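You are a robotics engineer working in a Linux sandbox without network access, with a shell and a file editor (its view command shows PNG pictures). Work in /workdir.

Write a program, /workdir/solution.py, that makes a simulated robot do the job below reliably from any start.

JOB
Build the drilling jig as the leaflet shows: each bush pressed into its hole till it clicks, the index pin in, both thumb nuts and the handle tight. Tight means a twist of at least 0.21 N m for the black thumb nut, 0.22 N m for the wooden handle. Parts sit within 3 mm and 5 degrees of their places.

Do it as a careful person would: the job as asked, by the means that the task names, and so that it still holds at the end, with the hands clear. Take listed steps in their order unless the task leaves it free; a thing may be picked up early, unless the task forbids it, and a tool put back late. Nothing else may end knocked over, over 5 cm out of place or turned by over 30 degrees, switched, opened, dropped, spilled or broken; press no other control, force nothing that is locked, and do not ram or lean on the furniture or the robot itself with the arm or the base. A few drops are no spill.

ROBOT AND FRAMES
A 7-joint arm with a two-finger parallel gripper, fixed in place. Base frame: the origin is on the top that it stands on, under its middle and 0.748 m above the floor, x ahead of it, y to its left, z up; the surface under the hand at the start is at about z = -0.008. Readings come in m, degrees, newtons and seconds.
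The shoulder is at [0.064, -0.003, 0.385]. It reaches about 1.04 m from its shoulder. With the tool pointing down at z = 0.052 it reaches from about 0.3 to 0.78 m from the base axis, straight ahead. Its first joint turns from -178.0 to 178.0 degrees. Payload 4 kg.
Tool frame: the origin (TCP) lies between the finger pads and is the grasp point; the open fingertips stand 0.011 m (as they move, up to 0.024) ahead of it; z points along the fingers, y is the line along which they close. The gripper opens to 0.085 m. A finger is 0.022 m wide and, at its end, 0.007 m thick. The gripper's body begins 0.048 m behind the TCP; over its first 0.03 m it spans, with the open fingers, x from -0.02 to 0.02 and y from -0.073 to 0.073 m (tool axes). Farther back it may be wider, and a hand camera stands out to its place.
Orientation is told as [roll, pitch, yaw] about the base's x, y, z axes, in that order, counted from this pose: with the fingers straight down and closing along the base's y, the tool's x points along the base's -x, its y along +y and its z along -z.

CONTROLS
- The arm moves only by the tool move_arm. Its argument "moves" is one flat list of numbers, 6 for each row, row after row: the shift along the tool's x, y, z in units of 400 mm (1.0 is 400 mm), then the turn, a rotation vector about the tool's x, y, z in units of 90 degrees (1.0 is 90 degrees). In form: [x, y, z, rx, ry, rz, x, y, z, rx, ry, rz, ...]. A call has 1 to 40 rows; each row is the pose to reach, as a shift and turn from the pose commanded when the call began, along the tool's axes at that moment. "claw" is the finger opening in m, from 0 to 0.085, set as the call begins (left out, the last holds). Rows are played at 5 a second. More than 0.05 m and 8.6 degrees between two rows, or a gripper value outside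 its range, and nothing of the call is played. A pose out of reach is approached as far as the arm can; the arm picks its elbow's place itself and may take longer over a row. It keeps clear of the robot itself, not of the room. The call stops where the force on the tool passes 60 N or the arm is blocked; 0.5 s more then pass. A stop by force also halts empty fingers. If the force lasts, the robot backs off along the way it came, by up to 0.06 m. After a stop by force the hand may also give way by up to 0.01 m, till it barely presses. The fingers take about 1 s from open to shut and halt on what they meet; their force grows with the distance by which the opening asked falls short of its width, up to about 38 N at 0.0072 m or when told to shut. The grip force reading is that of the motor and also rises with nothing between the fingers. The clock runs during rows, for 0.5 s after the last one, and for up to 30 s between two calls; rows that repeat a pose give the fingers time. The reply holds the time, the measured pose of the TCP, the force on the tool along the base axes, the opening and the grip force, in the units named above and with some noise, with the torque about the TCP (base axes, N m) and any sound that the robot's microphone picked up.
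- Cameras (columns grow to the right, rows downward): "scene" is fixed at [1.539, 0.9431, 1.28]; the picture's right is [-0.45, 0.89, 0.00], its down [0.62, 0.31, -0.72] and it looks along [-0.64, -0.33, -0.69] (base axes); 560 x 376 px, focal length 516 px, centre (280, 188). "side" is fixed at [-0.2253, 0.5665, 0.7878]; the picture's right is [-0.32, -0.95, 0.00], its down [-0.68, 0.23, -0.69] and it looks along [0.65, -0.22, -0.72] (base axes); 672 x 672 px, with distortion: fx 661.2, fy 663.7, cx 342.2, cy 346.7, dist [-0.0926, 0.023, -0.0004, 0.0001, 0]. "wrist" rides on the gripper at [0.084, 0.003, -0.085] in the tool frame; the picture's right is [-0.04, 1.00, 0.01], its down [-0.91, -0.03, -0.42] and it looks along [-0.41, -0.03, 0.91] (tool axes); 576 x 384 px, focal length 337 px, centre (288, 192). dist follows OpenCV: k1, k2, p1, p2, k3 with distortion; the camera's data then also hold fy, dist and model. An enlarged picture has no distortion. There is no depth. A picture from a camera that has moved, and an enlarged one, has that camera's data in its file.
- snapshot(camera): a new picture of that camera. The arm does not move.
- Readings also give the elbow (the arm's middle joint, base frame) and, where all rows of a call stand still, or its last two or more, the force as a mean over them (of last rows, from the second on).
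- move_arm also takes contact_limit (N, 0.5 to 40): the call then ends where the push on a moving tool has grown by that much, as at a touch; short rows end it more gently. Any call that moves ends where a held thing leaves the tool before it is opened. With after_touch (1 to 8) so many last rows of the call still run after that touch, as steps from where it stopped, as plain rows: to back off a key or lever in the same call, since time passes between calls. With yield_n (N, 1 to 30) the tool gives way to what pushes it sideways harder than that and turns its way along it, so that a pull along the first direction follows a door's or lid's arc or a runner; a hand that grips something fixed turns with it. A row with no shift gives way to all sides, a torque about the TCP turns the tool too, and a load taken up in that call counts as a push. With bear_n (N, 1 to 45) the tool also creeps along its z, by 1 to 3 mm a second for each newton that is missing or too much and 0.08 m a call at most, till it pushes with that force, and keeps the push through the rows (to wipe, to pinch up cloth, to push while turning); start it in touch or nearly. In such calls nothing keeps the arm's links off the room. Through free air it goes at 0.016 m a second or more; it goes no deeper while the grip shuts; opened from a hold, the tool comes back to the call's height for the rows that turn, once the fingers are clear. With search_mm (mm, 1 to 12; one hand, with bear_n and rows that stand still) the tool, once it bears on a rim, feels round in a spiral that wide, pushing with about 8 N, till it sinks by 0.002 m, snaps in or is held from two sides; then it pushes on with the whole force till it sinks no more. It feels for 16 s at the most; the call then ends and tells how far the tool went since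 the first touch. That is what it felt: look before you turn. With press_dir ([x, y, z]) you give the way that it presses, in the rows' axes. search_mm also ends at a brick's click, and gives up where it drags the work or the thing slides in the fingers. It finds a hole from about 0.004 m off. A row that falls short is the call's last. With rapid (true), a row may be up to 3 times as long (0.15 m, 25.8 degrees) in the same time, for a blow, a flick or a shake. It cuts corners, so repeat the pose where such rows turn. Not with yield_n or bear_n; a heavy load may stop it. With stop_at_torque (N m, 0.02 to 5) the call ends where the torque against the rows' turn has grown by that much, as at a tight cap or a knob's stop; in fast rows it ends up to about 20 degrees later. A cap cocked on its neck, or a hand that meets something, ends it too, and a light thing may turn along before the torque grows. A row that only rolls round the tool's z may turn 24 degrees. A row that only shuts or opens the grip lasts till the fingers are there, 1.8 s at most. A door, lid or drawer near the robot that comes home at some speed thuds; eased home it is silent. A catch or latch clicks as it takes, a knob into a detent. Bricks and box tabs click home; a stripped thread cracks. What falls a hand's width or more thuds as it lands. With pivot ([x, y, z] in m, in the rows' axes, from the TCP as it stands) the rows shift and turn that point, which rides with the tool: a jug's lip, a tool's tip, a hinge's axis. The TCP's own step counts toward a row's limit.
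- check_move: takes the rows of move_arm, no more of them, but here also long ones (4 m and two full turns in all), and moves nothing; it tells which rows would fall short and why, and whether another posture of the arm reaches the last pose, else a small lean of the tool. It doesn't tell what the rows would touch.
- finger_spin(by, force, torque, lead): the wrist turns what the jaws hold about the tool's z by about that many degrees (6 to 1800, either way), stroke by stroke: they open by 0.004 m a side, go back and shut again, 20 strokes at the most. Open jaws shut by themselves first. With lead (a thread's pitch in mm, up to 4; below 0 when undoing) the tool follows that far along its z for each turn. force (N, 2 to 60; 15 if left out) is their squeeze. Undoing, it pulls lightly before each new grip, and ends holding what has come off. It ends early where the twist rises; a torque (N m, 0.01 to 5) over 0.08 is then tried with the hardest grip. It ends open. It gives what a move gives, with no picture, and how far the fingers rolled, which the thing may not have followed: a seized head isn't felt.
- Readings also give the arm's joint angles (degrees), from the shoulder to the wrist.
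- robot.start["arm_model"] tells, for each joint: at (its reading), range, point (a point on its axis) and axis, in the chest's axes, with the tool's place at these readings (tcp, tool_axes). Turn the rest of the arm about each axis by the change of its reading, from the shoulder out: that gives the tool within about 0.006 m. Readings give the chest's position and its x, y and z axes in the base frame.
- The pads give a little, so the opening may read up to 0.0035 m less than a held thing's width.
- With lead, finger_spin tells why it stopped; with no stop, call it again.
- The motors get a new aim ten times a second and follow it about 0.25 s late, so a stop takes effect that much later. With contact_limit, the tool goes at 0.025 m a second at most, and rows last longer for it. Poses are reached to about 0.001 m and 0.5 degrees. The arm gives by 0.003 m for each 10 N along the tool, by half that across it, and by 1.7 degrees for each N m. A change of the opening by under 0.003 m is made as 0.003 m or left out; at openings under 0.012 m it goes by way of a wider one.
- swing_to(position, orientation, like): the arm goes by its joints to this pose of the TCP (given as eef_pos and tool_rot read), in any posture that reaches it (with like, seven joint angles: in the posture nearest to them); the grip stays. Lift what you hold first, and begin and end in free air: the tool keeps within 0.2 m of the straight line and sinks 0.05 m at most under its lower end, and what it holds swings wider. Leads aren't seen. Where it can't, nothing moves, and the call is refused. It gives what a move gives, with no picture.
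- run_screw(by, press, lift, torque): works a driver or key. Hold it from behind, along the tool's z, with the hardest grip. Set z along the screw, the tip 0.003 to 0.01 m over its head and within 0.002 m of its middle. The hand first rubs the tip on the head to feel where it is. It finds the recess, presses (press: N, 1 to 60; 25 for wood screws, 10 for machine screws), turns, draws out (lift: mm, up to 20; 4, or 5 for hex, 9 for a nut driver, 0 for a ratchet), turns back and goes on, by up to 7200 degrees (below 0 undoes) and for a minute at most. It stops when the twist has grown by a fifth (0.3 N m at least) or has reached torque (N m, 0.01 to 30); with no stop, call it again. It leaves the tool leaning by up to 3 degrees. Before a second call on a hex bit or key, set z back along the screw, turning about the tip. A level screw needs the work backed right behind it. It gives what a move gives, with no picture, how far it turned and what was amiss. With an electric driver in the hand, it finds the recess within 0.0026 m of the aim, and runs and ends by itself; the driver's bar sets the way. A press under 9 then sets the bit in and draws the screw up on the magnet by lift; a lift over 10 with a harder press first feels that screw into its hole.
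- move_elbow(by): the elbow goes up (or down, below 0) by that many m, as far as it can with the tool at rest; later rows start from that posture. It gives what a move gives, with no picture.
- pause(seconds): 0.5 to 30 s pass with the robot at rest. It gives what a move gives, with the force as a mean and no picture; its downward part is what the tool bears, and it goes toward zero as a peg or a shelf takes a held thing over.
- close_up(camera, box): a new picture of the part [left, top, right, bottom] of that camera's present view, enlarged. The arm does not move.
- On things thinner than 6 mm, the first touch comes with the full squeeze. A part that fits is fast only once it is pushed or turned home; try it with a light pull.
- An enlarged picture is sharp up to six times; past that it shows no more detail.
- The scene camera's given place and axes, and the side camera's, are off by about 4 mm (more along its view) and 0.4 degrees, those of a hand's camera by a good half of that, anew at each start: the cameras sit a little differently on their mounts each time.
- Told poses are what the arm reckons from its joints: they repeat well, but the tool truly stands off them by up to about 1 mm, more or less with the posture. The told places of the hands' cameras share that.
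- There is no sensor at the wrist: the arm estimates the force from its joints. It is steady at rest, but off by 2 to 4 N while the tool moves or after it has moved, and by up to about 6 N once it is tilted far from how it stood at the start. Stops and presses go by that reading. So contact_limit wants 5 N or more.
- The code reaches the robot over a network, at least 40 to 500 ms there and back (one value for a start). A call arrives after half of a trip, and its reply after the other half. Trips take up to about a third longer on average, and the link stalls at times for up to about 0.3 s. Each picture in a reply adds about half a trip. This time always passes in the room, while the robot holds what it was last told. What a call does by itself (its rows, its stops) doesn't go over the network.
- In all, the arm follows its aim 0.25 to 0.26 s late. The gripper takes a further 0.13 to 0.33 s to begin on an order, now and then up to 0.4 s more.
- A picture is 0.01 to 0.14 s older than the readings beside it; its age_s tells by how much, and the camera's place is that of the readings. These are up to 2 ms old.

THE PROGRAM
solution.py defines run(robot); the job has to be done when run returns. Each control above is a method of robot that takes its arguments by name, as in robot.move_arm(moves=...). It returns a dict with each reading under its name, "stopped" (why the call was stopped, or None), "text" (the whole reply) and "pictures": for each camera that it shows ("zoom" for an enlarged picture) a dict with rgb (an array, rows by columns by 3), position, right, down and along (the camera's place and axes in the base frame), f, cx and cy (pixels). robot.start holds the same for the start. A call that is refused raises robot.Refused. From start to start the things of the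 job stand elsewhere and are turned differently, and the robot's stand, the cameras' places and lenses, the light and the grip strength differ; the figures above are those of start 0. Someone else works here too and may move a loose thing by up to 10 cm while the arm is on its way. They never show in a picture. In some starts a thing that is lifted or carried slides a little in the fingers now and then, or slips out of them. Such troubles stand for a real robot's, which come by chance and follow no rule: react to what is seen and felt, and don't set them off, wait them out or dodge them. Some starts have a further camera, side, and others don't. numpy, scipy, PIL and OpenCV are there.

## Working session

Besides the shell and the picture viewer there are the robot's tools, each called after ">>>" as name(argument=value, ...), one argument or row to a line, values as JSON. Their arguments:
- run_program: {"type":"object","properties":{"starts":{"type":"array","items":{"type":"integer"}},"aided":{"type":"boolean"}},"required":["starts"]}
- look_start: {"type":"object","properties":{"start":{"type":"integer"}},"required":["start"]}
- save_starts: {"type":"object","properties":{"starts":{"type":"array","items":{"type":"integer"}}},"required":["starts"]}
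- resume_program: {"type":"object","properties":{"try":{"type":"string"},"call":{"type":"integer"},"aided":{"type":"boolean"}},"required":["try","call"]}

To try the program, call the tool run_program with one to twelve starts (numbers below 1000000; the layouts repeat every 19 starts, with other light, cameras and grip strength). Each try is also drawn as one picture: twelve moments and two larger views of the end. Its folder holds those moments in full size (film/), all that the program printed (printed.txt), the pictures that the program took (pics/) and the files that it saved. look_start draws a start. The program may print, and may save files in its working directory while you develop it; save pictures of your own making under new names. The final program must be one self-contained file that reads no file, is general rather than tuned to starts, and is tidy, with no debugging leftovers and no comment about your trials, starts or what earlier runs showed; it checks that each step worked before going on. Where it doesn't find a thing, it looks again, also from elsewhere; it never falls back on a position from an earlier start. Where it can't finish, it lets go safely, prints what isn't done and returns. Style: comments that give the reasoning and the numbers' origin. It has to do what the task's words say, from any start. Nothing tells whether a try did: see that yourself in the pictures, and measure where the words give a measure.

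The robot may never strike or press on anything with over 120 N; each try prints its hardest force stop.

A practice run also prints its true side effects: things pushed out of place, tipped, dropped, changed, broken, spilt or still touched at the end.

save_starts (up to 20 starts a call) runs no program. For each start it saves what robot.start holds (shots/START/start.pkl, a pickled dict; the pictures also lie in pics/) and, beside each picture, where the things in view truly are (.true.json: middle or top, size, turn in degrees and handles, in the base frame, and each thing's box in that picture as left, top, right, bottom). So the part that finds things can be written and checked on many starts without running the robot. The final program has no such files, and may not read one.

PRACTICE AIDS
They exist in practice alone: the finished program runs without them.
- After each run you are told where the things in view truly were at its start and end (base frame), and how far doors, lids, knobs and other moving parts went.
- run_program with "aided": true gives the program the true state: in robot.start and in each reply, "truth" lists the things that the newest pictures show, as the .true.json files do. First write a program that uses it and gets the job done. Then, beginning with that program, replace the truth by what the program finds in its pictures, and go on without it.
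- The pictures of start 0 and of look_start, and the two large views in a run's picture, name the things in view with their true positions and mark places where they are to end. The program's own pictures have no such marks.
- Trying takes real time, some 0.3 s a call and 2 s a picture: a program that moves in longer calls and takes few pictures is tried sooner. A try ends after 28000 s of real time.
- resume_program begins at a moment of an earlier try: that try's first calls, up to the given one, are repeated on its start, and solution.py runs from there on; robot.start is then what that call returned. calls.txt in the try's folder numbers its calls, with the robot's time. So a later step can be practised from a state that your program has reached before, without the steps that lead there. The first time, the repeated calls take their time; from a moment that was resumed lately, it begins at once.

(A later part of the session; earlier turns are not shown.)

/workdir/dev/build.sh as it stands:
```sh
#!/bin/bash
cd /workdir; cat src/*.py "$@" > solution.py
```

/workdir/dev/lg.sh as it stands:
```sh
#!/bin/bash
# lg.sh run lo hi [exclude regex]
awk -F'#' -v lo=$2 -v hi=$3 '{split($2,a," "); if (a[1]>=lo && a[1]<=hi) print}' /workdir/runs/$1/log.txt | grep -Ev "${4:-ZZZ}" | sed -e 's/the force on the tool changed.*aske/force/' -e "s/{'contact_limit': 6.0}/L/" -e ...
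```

```bash
cd /workdir && dev/lg.sh 025_start113 899 1100 2>&1 | cut -c1-220 | head -90; cat src/70_handling.py
```

```text
 1923.7 #899 = <handle [ 609.9 -138.5 6.3] t78.7 y152.3> [2.0s]
 1923.7 #899 plan(<handle [ 609.9 -138.5 6.3] t78.7 y152.3>, the handle on the middle stud) = grasp 6.6 lean 35 o64 w40 hold [-29.4 0. 51. ] t136.3 y-0.0 [0.2s]
 1932.0 #903 track pic216 Turn d [ 0.75 -0.22 -0.32] 0.0 share 0.96
 1939.0 #908 . move_arm L [ 563.1 -114. 29.9] F [-0.2, 0.1, -0.6] Tz 0.01 w 0.064 
 1942.2 #910 = True [2.5s]
 1942.2 #910 insert(the handle on the middle stud)
 1942.2 #911 track_in_hand pic217 ndar d [-1.07 -0.01 0.57] [-0. 0. -0.] share 1.00
 1942.2 #911 ROUTE 3 maxz 0.22 off 0.0 len 0.51 direct 0.29 dq 118
 1952.2 #916 track_in_hand pic218 ndar d [ 0.1 0.02 -0.1 ] [-0. 0.01 -0. ] share 1.00
 1952.2 #917 track pic219 Asse d [-0.32 -0.05 -0.06] 0.03 share 0.94
 1961.1 #922 . move_arm L [533.4 165. 101.7] F [-1.0, 0.9, 0.6] Tz 0.04 w 0.0396 stopped in row 14: the force on the tool changed by as much as was ask 
 1961.1 #922 LETGO handle along,across,up [-0.06 -0.09 6.79] cam slant 15 F [-1.26 -0.47]
 1962.9 #923 feel(the handle on the middle stud)
 1970.8 #929 track pic220 Asse d [ 0.06 -0.56 0.12] 0.1 share 0.97
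 1976.3 #931 . move_arm L [527.1 175.1 130.3] F [-0.6, 0.4, -0.1] Tz 0.06 w 0.0 stopped in row 16: the force on the tool changed by as much as was ask 
 1976.3 #931 = 0.007394 [0.7s]
 1976.3 #931 tighten(the handle on the middle stud, 0.007394)
 1979.9 #935 track pic221 Asse d [0.06 0.07 0.42] -0.01 share 0.98
 1983.4 #936 . move_arm L [527.3 175.8 104.2] F [-0.3, 0.7, -0.7] Tz -0.02 w 0.0514 
 2035.8 #937 . finger_spin {'by': 720, 'force': 15, 'torque': 0.4, 'lead': 1.25} [527.5 176.4 102.3] F [-2.5, 0.6, -0.6] Tz 0.12 w 0.0581 {'fingers rolled': 720.0, 'strokes': 5}
 2036.7 #938 . move_arm L [527.5 176.4 102.3] F [-2.5, 0.5, -0.5] Tz 0.13 w 0.0581 
 2099.5 #939 . finger_spin {'by': 720, 'force': 15, 'torque': 0.4, 'lead': 1.25} [527.1 176.5 100.1] F [0.4, -0.2, -1.2] Tz 0.04 w 0.0581 {'fingers rolled': 720.0, 'strokes': 6}
 2100.3 #940 . move_arm L [527.7 175.2 100.3] F [0.5, 0.3, -0.6] Tz 0.0 w 0.0581 
 2163.3 #941 . finger_spin {'by': 720, 'force': 15, 'torque': 0.4, 'lead': 1.25} [527.3 175.8 97.6] F [-1.7, 0.7, -0.6] Tz 0.08 w 0.0581 {'fingers rolled': 720.0, 'strokes': 6}
 2164.2 #942 . move_arm L [527.4 175.8 97.6] F [-1.8, 0.6, -0.5] Tz 0.09 w 0.0581 
 2177.5 #943 . finger_spin {'by': 720, 'force': 15, 'torque': 0.4, 'lead': 1.25} [527.1 176. 96.8] F [-0.3, -0.4, -1.6] Tz 0.02 w 0.0581 the twist at the wrist rose to the torque asked for {
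 2177.5 #943 feel(the handle on the middle stud)
 2183.3 #948 track pic222 Asse d [-0.45 1.17 0.09] -0.01 share 0.94
 2189.7 #950 . move_arm L [526.9 176.7 123. ] F [-0.3, 1.3, 0.8] Tz 0.12 w 0.0 stopped in row 20: the force on the tool changed by as much as was ask 
 2189.7 #950 = 0.0001322 [0.6s]
 2192.2 #952 PRINT The jig is built.
 2192.2 #952 camera error [-2.52 1.68 3.88] [-0. -0.05 -0.07] table -5.1685674210075225
 2192.2 #952 leaflet [438.9 289.6 130.7] [438.9 289.6 -2.3] t0.0 y40.9
 2192.2 #952 jig plate [550.5 151.4 7.2] [550.5 151.4 -4.8] t0.0 y42.9
 2192.2 #952 drilled block [354.5 -85.4 41.8] [350.2 -95.6 41.8] t90.0 y67.1
 2192.2 #952 PRINT real 2350 cpu 301 pics 223
# ---------------------------------------------------------------------------
# Taking parts up and putting them down.
# ---------------------------------------------------------------------------

LET_GO = 7 * MM  # by which the fingers open to let a part go
SECOND_GRIP = 30.0  # the cost of having to put a part down and take it anew


@dataclass
class Grasp:
    cost: float
    way: np.ndarray
    opening: float
    hold: np.ndarray
    width: float


class Hand:
    def __init__(self, bench):
        self.bench, self.arm = bench, bench.arm
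        self.failed_grasps = []  # tool poses to shun, so that the next try differs

    def seat_ways(self, seat, holds):
        """For each hold, the ways that bring the part down into its seat, from all sides."""
        kind, plate = seat.kind, self.bench.the(PLATE).T
        sides = pose(axes=turn(UP, circle(2 if kind is FENCE else 24)))
        home = plate @ seat.T @ sides @ inverse(holds)[..., None, :, :]
        tools = kept_above(home, kind.grip_width, plate[2, 3] + seat.floor)
        # They begin where the part clears the mouth and, later, the empty fingers the part.
        under_mouth = seat.mouth - seat.T[2, 3] - (tools - home)[..., 2, 3]
        under_top = (plate @ seat.T)[2, 3] + kind.shape.height - tip_height(home, kind.grip_width)
        clear = np.maximum(under_mouth, under_top + THREAD * seat.screwed)
        return descents(tools, clear + 14 * MM, 0)

    def seat_costs(self, seat, holds):
        """How awkward it is to fit a part in each of these holds."""
        costs = np.full(len(holds), SECOND_GRIP)
        fitting = lean_of(holds) < (seat.kind.max_lean + 1 * DEG if seat else 0)
        if fitting.any():
            ways = self.seat_ways(seat, holds[fitting])
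            _, cost = self.bench.room().rate(np.concatenate(ways),
                                             hand_balls(seat.kind.grip_width + LET_GO), self.arm.q)
            costs[fitting] = cost.reshape(len(ways), -1).min(1) + 6 * lean_of(holds[fitting]) ** 2
        return costs.clip(0, SECOND_GRIP)

    def plan(self, thing, seat):
        """The best grasp of a part, if possible one in which it can go straight to the seat.

        Under an overhang the hand comes in along its fingers instead of straight down. Beside
        a wall it takes the part off its middle, to lay it in the open first, or stands off so
        that one finger sweeps the part toward the other.
        """
        offsets = np.array([(0, 0), (7, 0), (-7, 0), (0, 12), (0, -12), (0, 20), (0, -20)]) * MM
        for (aside, sweep), slantwise in itertools.product(offsets, (False, True)):
            grasp = min(self.grasps(thing, None if aside else seat, aside, sweep, slantwise),
                        key=lambda grasp: grasp.cost)
            if np.isfinite(grasp.cost):
                break
        return grasp

    def grasps(self, thing, seat, aside, sweep, slantwise):
        """The best grasp for each opening of the fingers.

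        A lying part is taken with the tool leaning toward its shank; leaning the other way
        then stands it up. Where the arm has no room for that, it is taken askew or by its
        ends, to be laid down better.
        """
        kind, bench = thing.kind, self.bench
        lying = np.sin(tilt_of(thing.T)) > 0.2
        skews = np.array([0, -12, 12, -25, 25] if lying else range(0, 180, 15)) * DEG
        room = Room(bench.table, bench.solids(thing) + placed(kind.shape.solids, thing.T))
        band = apply(thing.T, UP * kind.grip_at)
        for across in (k for k in (1, 2) if abs(thing.T[2, k]) < (0.75 if kind is FENCE else 0.3)):
            (holds, width), endwise = holds_of(kind, thing.T, across, aside), across == 2
            turns = skews[:1 if endwise or kind is FENCE else None, None]
            turned = np.array([slid(thing.T, np.r_[0, 0, 0, angle], band) for angle in turns])
            tools = np.concatenate(turned[:, None] @ inverse(holds))
            dislike = np.where(lying & (turns != 0), SECOND_GRIP + 10 * np.abs(turns),
                               self.seat_costs(seat, holds)).ravel()
            holds = inverse(tools) @ thing.T if lying else np.tile(holds, (len(turns), 1, 1))
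            head_down = (lean_of(holds) - np.pi / 2).clip(0)  # the lean it takes to lay it down
            dislike += 6 * (lean_of(tools) ** 2 + head_down ** 2) + 4 * endwise
            for failed in self.failed_grasps:
                dislike += 8 * (np.abs(tools - failed).max((1, 2)) < 0.2)
            back = -z_axis(tools) if slantwise else UP
            ways = np.stack([shifted(tools, back * by * MM) for by in (45, 20, 0)], 1)
            ways = ways @ pose(EY * sweep)
            for play in np.array([24, 12, 6]) * MM:
                opening = min(width + 2 * abs(sweep) + play, FULL_OPENING)
                cost = room.rate(ways, hand_balls(opening), self.arm.q)[1] + dislike
                best = cost.argmin()
                yield Grasp(cost[best], ways[best], opening, holds[best], width)

    def take(self, thing, seat=None):
        """Picks a part up. Tells whether it is held so that it can go to the seat."""
        arm, bench = self.arm, self.bench
        thing = bench.inspect(thing)
        kind, seen_at, grasp = thing.kind, thing.T, self.plan(thing, seat)
        if np.isinf(grasp.cost):
            if seat:
                self.make_room(thing)
            raise Setback(f"the hand cannot get at the {kind.name}")
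        self.failed_grasps.append(grasp.way[-1])  # until it has worked
        bench.go(grasp.way[None], grasp.opening)
        # A last look, since it may have been moved meanwhile.
        bench.check(thing, arm.picture(middle(kind, thing.T), 25 * MM + kind.shape.radius))
        way = shifted(grasp.way, middle(kind, thing.T) - middle(kind, seen_at))
        arm.settle(way[0])
        if not arm.approach(way[-1]):
            raise Setback(f"the hand met something on its way down to the {kind.name}")
        arm.set_opening(0)
        wider = arm.width - grasp.width  # the pads give up to 3.5 mm; a part askew is wider
        if not -4 * MM < wider < 10 * MM:
            arm.set_opening(grasp.opening)
            raise Setback(f"the fingers did not get hold of the {kind.name}")
        self.failed_grasps = []
        arm.load = Thing(kind, inverse(arm.T) @ way[-1] @ grasp.hold)
        arm.load.T[1, 3] = grasp.hold[1, 3]  # the jaws have centred it
        if kind is FENCE:
            arm.load.T = squared(kind, arm.load.T)
        bench.forget(thing)
        bench.emptied.append(origin(thing.T))
        bench.rise()
        return grasp.cost < SECOND_GRIP and wider < 1.5 * MM

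    def make_room(self, thing):
        """Moves the nearest other part away from a part that is hemmed in."""
        def distance(other):
            return min(solid.distance(middle(thing.kind, thing.T))
                       for solid in placed(other.kind.shape.solids, other.T))

        near = [other for other in self.bench.things
                if other is not thing and other.kind.grip_width and distance(other) < 0.05]
        if near:
            self.take(min(near, key=distance))
            self.put_down()
        else:
            self.draw_out(thing)

    def draw_out(self, thing):
        """Slides a part away from a wall under the fingertips, which grip better than the table."""
        arm, bench = self.arm, self.bench
        body, ways = load_balls(thing.kind, thing.T)[:, :3], heading(circle(24)) * 30 * MM
        gaps = Room(bench.table, bench.solids(thing)).solid_gap(body + ways[:, None], 0)
        bench.hover(np.r_[middle(thing.kind, thing.T)[:2], body[:, 2].max()], 30 * MM)
        bench.forget(thing)
        if not arm.shift(-UP * 36 * MM, CREEP, TOUCH):
            arm.shift(-UP * 3 * MM, CREEP)  # about 6 N
            arm.shift(ways[gaps.argmax()], 0.02, 3 * TOUCH)

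    def check_hold(self):
        """Measures how the part sits in the fingers. Returns how far that is from before."""
        arm, load = self.arm, self.arm.load
        size = max(load.kind.shape.radius, load.kind.shape.height / 2)
        picture = arm.picture(middle(load.kind, arm.T @ load.T), size + 14 * MM)
        hold, share = track_in_hand(picture, arm.T, load.kind, load.T)
        if share < STILL_THERE:
            raise Setback(f"the {load.kind.name} is not seen where it was in the fingers")
        corners = load.kind.shape.solids[0].corners()
        change, load.T = norm(apply(hold, corners) - apply(load.T, corners)).max(), hold
        return change

    def correct_hold(self, height):
        """Moves the hold along the camera's line of sight so that the part is so much higher.

        That is the direction which a picture tells least well, and a touch exactly.
        """
        arm = self.arm
        sight = unit(origin(arm.told_mount) - origin(arm.load.T))
        steepness = arm.T[2, :3] @ sight
        if steepness > 0.5:
            arm.load.T = shifted(arm.load.T, sight * height / steepness)

    def let_go(self):
        self.arm.load = None
        self.arm.set_opening(min(self.arm.width + LET_GO, FULL_OPENING))

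    def open_rests(self, kind):
        """Poses in which a part can rest in open places on the table, and what is against each."""
        bench, room, ground = self.bench, self.bench.room(), self.bench.ground()
        spots = bench.rng.dirichlet(np.full(len(ground), 2 / len(ground)), 400) @ ground
        spots[:, 2] = bench.table
        off_best_reach = (np.abs(norm((spots - SHOULDER)[:, :2]) - 0.52) - 0.08).clip(0)
        merit = room.solid_gap(spots[:, None], 0.1) - off_best_reach
        tilts = kind.rests[:2 if kind is NUT else 1]  # a nut is turned over by way of its rim
        rests = np.array([at_rest(kind, tilt, yaw, spot) @ pose(axes=turn(UP, flip))
                          for spot in spots[np.argsort(-merit)[[0, 3, 7, 13, 22, 40]]]
                          for tilt in tilts for yaw in circle(12) for flip in circle(2)])
        gap = room.solid_gap(ball_centres(rests, load_balls(kind, pose())), 0)
        crowding = np.where(gap > 2 * MM, 20 * np.exp(-np.abs(gap) / (8 * MM)), np.inf)
        head_outward = (z_axis(rests) * unit(origin(rests) - SHOULDER)).sum(1)
        return rests, crowding + 3 * tilt_of(rests) + 2 * head_outward

    def put_down(self, seat=None):
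        """Lays the part in an open place, if possible so that the next grasp suits the seat."""
        arm, bench, kind = self.arm, self.bench, self.arm.load.kind
        rests, dislike = self.open_rests(kind)
        opening = min(arm.width + LET_GO, FULL_OPENING)
        # Where the hand cannot lean far enough, the part is set down aslant and tips the rest.
        for aslant in np.array([0, -10, 10, -20, 20, -35, 35, -50, 50, -90, 90]) * DEG:
            parts = rests @ pose(axes=turn(EX if kind is FENCE else EY, aslant))
            lowest = ball_centres(parts, load_balls(kind, pose()))[..., 2].min(1, keepdims=True)
            parts = shifted(parts, UP * (bench.table - lowest) * (aslant != 0))
            tools = kept_above(parts @ inverse(arm.load.T), opening, bench.table + 0.5 * MM)
            ways = descents(tools, 45 * MM, 0)
            cost = bench.room().rate(ways, hand_balls(opening), arm.q)[1] + dislike
            if np.isfinite(cost).any():
                break
        choices = np.argsort(cost)[:np.isfinite(cost).sum().clip(1, 8)]
        best = next((k for k in choices if not seat
                     or self.plan(Thing(kind, rests[k]), seat).cost < SECOND_GRIP), choices[0])
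        bench.go(ways[[best]], opening, cost[best])
        if (arm.approach(shifted(tools[best], UP * 8 * MM))
                and arm.move(shifted(tools[best], -UP * 10 * MM), CREEP, TOUCH)):
            raise Setback(f"the {kind.name} did not meet the table")
        self.let_go()
        bench.things.insert(0, Thing(kind, rests[best]))  # first, so that it is taken next
```

```bash
cd /workdir && cat src/80_job.py
```

```text
# ---------------------------------------------------------------------------
# The job.
# ---------------------------------------------------------------------------

TRIES = 10  # for each step
PRESS = 54.0  # N; a push fit takes up to 45 N, and the arm stops by itself at 60 N
TORQUE = 0.4  # N m; nearly twice what counts as tight, since the reading is rough
SEATED = 1.5 * MM  # half of what the job allows
UPRIGHT_REACH = 0.7  # from the shoulder; the task gives 0.716 m
# Where to try a part that does not go in, along and across the pads. A rim guides it in from
# about 1 mm off. The least sure is where it sits along the pads, so that is tried farthest.
NUDGES = 1.1 * MM * np.array([(0, 0), (1, 0), (-1, 0), (0, 1), (0, -1), (2, 0), (-2, 0)])


class Job:
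    def __init__(self, robot):
        self.arm = Arm(robot)
        self.bench = Bench(self.arm)
        self.hand = Hand(self.bench)
        self.seats = []

    def build(self):
        bench = self.bench
        self.persist(bench.calibrate)
        bench.search([LEAFLET, PLATE])
        self.persist(bench.feel_table)
        self.seats = seats_for(self.persist(bench.read_leaflet))
        bench.search([seat.kind for seat in self.seats] + [BLOCK], rounds=[0])
        for seat in self.seats:
            self.persist(self.assemble, seat)

    def persist(self, step, *arguments):
        """Does a step, and after a setback again from the state that this has left."""
        for _ in range(TRIES - 1):
            try:
                return step(*arguments)
            except Setback as setback:
                print(f"Trying again: {setback}.")
        return step(*arguments)

    def assemble(self, seat):
        """Puts a part in its seat, makes it fast, and feels that it is home."""
        if not seat.filled:
            self.fetch(seat)
            self.insert(seat)
        proud = self.feel(seat)
        if proud > 2 * SEATED + THREAD * seat.screwed:
            self.check_upright(seat)
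        if seat.screwed and not seat.tight:
            self.tighten(seat, proud)
            proud = self.feel(seat)
        elif seat.kind in BUSHES or proud > SEATED / 2 and not seat.screwed:
            proud = self.press(seat)
        if proud > SEATED:
            seat.tight = False
            raise Setback(f"{seat.name} stands {proud / MM:.1f} mm too high")
        self.note(seat, filled=True, done=True)

    def note(self, seat, filled, done=False):
        seat.filled, seat.done = filled, done
        self.bench.jig = jig_shape(self.seats)

    def fetch(self, seat):
        """Gets a part for the seat into the hand. One that has gone astray is sought first."""
        if self.arm.load:
            self.hand.put_down(seat)
        if seat.screwed:
            self.bring_within_reach()
        self.bench.search([s.kind for s in self.seats if s.kind is seat.kind and not s.filled], [1])
        for _ in range(4):  # a part that is upside down takes three grips
            if self.hand.take(self.bench.the(seat.kind), seat):
                return
            self.hand.put_down(seat)
        raise Setback(f"no grip suits {seat.name}")

    def aim(self, seat):
        """Measures the jig round a seat from where the hand is, and returns the seat's pose."""
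        plate = self.bench.the(PLATE)
        point = apply(plate.T, np.r_[origin(seat.T)[:2], PLATE_TOP])
        self.bench.check(plate, self.arm.picture(point, 0.06 if seat.in_hole else 0.15))
        return plate.T @ seat.T

    def insert(self, seat):
        """Lowers the held part into its hole or over its stud, and lets it go."""
        arm, bench, hand = self.arm, self.bench, self.hand
        arm.clicked = False
        hand.check_hold()
        for _ in range(3):  # again if the part has slid on the way
            bench.go(hand.seat_ways(seat, arm.load.T), seat.kind.grip_width + LET_GO)
            if hand.check_hold() < 3 * MM:
                break
        for nudge in NUDGES:
            mouth = self.aim(seat)[2, 3] - seat.T[2, 3] + seat.mouth
            ends = hand.seat_ways(seat, arm.load.T)[:, -1]
            end = ends[np.argmax((axes_of(ends) * axes_of(arm.T)).sum((1, 2)))]
            end = shifted(end, nudge @ [np.cross(end[:3, 1], UP), end[:3, 1]])
            arm.settle(shifted(end, UP * (mouth - (end @ arm.load.T)[2, 3] + 3.5 * MM)))
            depth = self.lower(seat, end, mouth)
            if depth > seat.sure_depth or (arm.T - end)[2, 3] < 1 * MM:
                hand.let_go()
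                return self.note(seat, filled=True)
            touch = arm.T
            bench.rise()
            hand.check_hold()
            depth = mouth - (touch @ arm.load.T)[2, 3]
            hand.correct_hold(depth - np.clip(depth, -0.5 * MM, 1 * MM))
        raise Setback(f"{seat.name} does not go in")

    def lower(self, seat, end, mouth):
        """Pushes toward end as long as that gains depth, and returns the depth reached.

        After the first touch it pushes twice as hard, so that a chamfer can shift the arm.
        """
        arm, depth = self.arm, -np.inf
        for limit in [TOUCH] + [2 * TOUCH] * 4:
            arrived = arm.shift(UP * (end - arm.T)[2, 3], CREEP, limit)
            before, depth = depth, mouth - (arm.T @ arm.load.T)[2, 3]
            if arrived or depth < before + 0.15 * MM or depth > seat.sure_depth and seat.screwed:
                break
        return depth

    def height_felt(self, seat):
        """How far the fingertips are above the top of a part that is home."""
        top = self.bench.table + seat.T[2, 3] + seat.kind.shape.height
        return tip_height(self.arm.T, self.arm.width) - top

    def feel(self, seat):
        """Touches the part from above, astride of a stud that stands out of it."""
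        arm, top = self.arm, UP * seat.kind.shape.height
        point = apply(self.bench.the(PLATE).T @ seat.T, top)
        astride = seat.kind in (FENCE, SPACER)
        self.bench.hover(point, (45 if astride else 25) * MM, astride * 14 * MM)
        arm.shift(apply(self.aim(seat), top) - point)
        if arm.shift(-UP * (self.height_felt(seat) + 6 * MM), CREEP, TOUCH):
            self.note(seat, filled=False)
            raise Setback(f"{seat.name} is not there")
        return self.height_felt(seat)

    def check_upright(self, seat):
        """Makes sure that what was felt too high at a seat is not a part that has fallen over."""
        spot = apply(self.bench.the(PLATE).T, np.r_[origin(seat.T)[:2], seat.floor])
        self.bench.view(spot, 0.22, (20, 30, 10, -15))
        self.note(seat, filled=False)
        found = self.bench.note_part(spot, seat.kind)
        if found and tilt_of(found.T) > 45 * DEG:
            raise Setback(f"{seat.name} has fallen over")
        self.bench.forget(found)
        self.note(seat, filled=True)
        self.feel(seat)

    def press(self, seat):
        """Pushes on in steps of about 6 N (the arm gives 1 mm for 2 N) until the part clicks."""
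        arm = self.arm
        for _ in range(25):
            left = (PRESS if seat.in_hole else 20) - arm.force[2]
            step = -UP * min(3, left / 3) * MM
            if left < 2 or arm.clicked or not arm.shift(step, CREEP):
                break
        arm.call("pause", seconds=0.5)
        arm.shift(UP * (arm.force[2] / 2 + 4) * MM, 0.04)
        arm.shift(-UP * 15 * MM, CREEP, TOUCH)
        if seat.kind in BUSHES and not arm.clicked:
            raise Setback(f"{seat.name} did not click")
        return self.height_felt(seat)

    def tighten(self, seat, proud):
        """Spins a nut or the handle down with the tool upright, centred anew every two turns."""
        arm, kind = self.arm, seat.kind
        centre = apply(self.bench.the(PLATE).T @ seat.T, UP * kind.grip_at)
        tools, _ = pinches(centre, kind.grip_depth, kind.grip_width, circle(12), [0])
        tool = tools[self.bench.go(descents(tools, 45 * MM, 0), kind.grip_width + 12 * MM)]
        tool = shifted(tool, apply(self.aim(seat), UP * kind.grip_at) - centre)
        for _ in range(7):
            if not arm.approach(pose(origin(tool) + UP * max(proud, 0), axes_of(arm.T))):
                break
            reply = arm.call("finger_spin", by=720, force=15, torque=TORQUE, lead=PITCH / MM)
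            proud -= reply["fingers rolled"] / 360 * PITCH
            if arm.stopped:
                break
        seat.tight = "torque asked" in arm.stopped
        if not seat.tight:
            raise Setback(f"{seat.name} did not get tight")

    def bring_within_reach(self):
        """Draws the jig nearer by its fence, no more than it takes to stand over every stud."""
        arm, bench, plate = self.arm, self.bench, self.bench.the(PLATE)

        def farthest_stud(T):
            return norm((apply(T, np.pad(STUDS, ((0, 0), (0, 1))) * MM) - SHOULDER)[:, :2]).max()

        if farthest_stud(plate.T) < UPRIGHT_REACH + 8 * MM:
            return
        bench.inspect(plate)
        room, body = Room(bench.table, bench.solids(plate)), load_balls(PLATE, pose())[:, :3]

        def cost(x):  # in shares of the 5 cm and 30 degrees that count as out of place
            bumps = room.solid_gap(apply(slid(plate.T, x, origin(plate.T)), body), 0) < 5 * MM
            return max(norm(x[:3]) / 0.05, abs(x[3]) / (30 * DEG)) + bumps

        steps = np.arange(-0.09, 0.091, 0.006)
        moves = [x for x in grid(steps, steps, [0], np.linspace(-24, 24, 9) * DEG)
                 if -6 * MM < farthest_stud(slid(plate.T, x, origin(plate.T))) - UPRIGHT_REACH < 0]
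        if not moves:
            raise Setback("the jig is too far off")
        move, pivot = min(moves, key=cost), origin(plate.T)
        fence = next(seat for seat in self.seats if seat.kind is FENCE)
        beside_stud = (0.03, 0, FENCE.grip_at)
        centre = apply(plate.T @ fence.T, beside_stud)
        tools, leans = pinches(centre, FENCE.grip_depth, FENCE.grip_width,
                               bearing(plate.T[:, 0]) + circle(2), range(-40, 41, 5))
        ways = descents(tools, 45 * MM, 0)
        tool = tools[bench.go(ways, FENCE.grip_width + 12 * MM, 2 * leans)]
        if not arm.approach(shifted(tool, apply(self.aim(fence), beside_stud) - centre)):
            raise Setback("the hand met something on its way down to the fence")
        arm.set_opening(0)
        gripped = inverse(arm.T) @ plate.T
        arm.move(slid(arm.T, move, pivot), 0.012, 30)  # the jig slides at 5 to 10 N
        plate.T = pose(np.r_[origin(arm.T @ gripped)[:2], plate.T[2, 3]],
                       turn(UP, bearing((arm.T @ gripped)[:, 0])))
        self.hand.let_go()
        if farthest_stud(bench.inspect(plate).T) > UPRIGHT_REACH + 8 * MM:
            raise Setback("the jig is still too far off")

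    def finish(self):
        """Lets go safely, takes the hand clear and tells what is not done."""
        for _ in range(3):
            with suppress(Setback):
                if self.arm.load:
                    self.hand.put_down()
        with suppress(Setback):
            self.bench.rise()
            self.arm.shift(UP * 0.05)
        left = [seat.name for seat in self.seats if not seat.done]
        if left or not self.seats:
            print(f"Not done: {', '.join(left) or 'all of the jig'}.")
        else:
            print("The jig is built.")


def run(robot):
    job = Job(robot)
    try:
        job.build()
    except (Setback, Missing) as reason:
        print(f"Giving up: {reason}.")
    job.finish()
```

```bash
cd /workdir && dev/build.sh && python3 -c "import solution" && wc -l solution.py && python3 dev/lint.py; grep -n -i -E "open\(|truth|pickle|imwrite|debug|trial|start [0-9]|earlier run|\.save" solution.py; sed -n 1,60p solution.py
```

```text
2064 solution.py
unused run
word 114 # The arm's kinematics: robot.start["arm_model"] with all joints turned to zero.
word 530 # In the page's frame x runs to the right and y up from the middle of its lower edge. Its
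word 931     # Straight lines are everywhere, so the edges must be found whichever way they run.
2065 lines
"""Builds the drilling jig as its leaflet shows.

The hand camera finds the leaflet, the plate and the loose parts by fitting their shapes to
the edges in its pictures. A touch on the plate gives the table's height, and the leaflet's
drawing tells which part goes into which hole. The parts are then fitted in the leaflet's
order: gold bushes, silver bushes, index pin, fence, spacers, thumb nuts, handle.

Each part is looked at once more just before it is gripped, measured in the fingers, lowered
into its seat by feel, and then touched from above to see that it is home. A bush also has to
be heard to click, and a nut or the handle has to take the torque. A step that fails raises a
Setback and is done again from what is then seen, so a part that was moved or has slipped out
of the fingers is sought and taken up anew.
"""

import itertools
from contextlib import suppress
from dataclasses import dataclass

import cv2
import numpy as np
from scipy import ndimage
from scipy.spatial.transform import Rotation

# ---------------------------------------------------------------------------
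# Geometry. Lengths are in m, angles in radians, and a pose is a 4 x 4 matrix.
# ---------------------------------------------------------------------------

MM = 0.001
DEG = np.pi / 180
EX, EY, UP = np.eye(3)
TOOL_DOWN = np.diag([-1.0, 1.0, -1.0])  # the tool's axes when tool_rot reads zero


class Setback(Exception):
    """A step did not work; the caller looks again and tries another way."""


def norm(v):
    return np.sqrt(np.einsum("...i,...i", v, v))


def unit(v):
    return np.asarray(v) / np.maximum(norm(v), 1e-12)[..., None]


def turn(axis, angle):
    """Rotation matrices about one unit axis, for any array of angles."""
    k = np.cross(np.eye(3), axis)
    angle = np.asarray(angle, float)[..., None, None]
    return np.eye(3) + np.sin(angle) * k + (1 - np.cos(angle)) * (k @ k)


def turn_onto(a, b):
    """The shortest rotation that takes direction a to direction b."""
    axis = np.cross(a, b)
    return turn(unit(axis), np.arctan2(norm(axis), np.dot(a, b)))


def pose(position=(0, 0, 0), axes=np.eye(3)):
    position = np.asarray(position, float)
```

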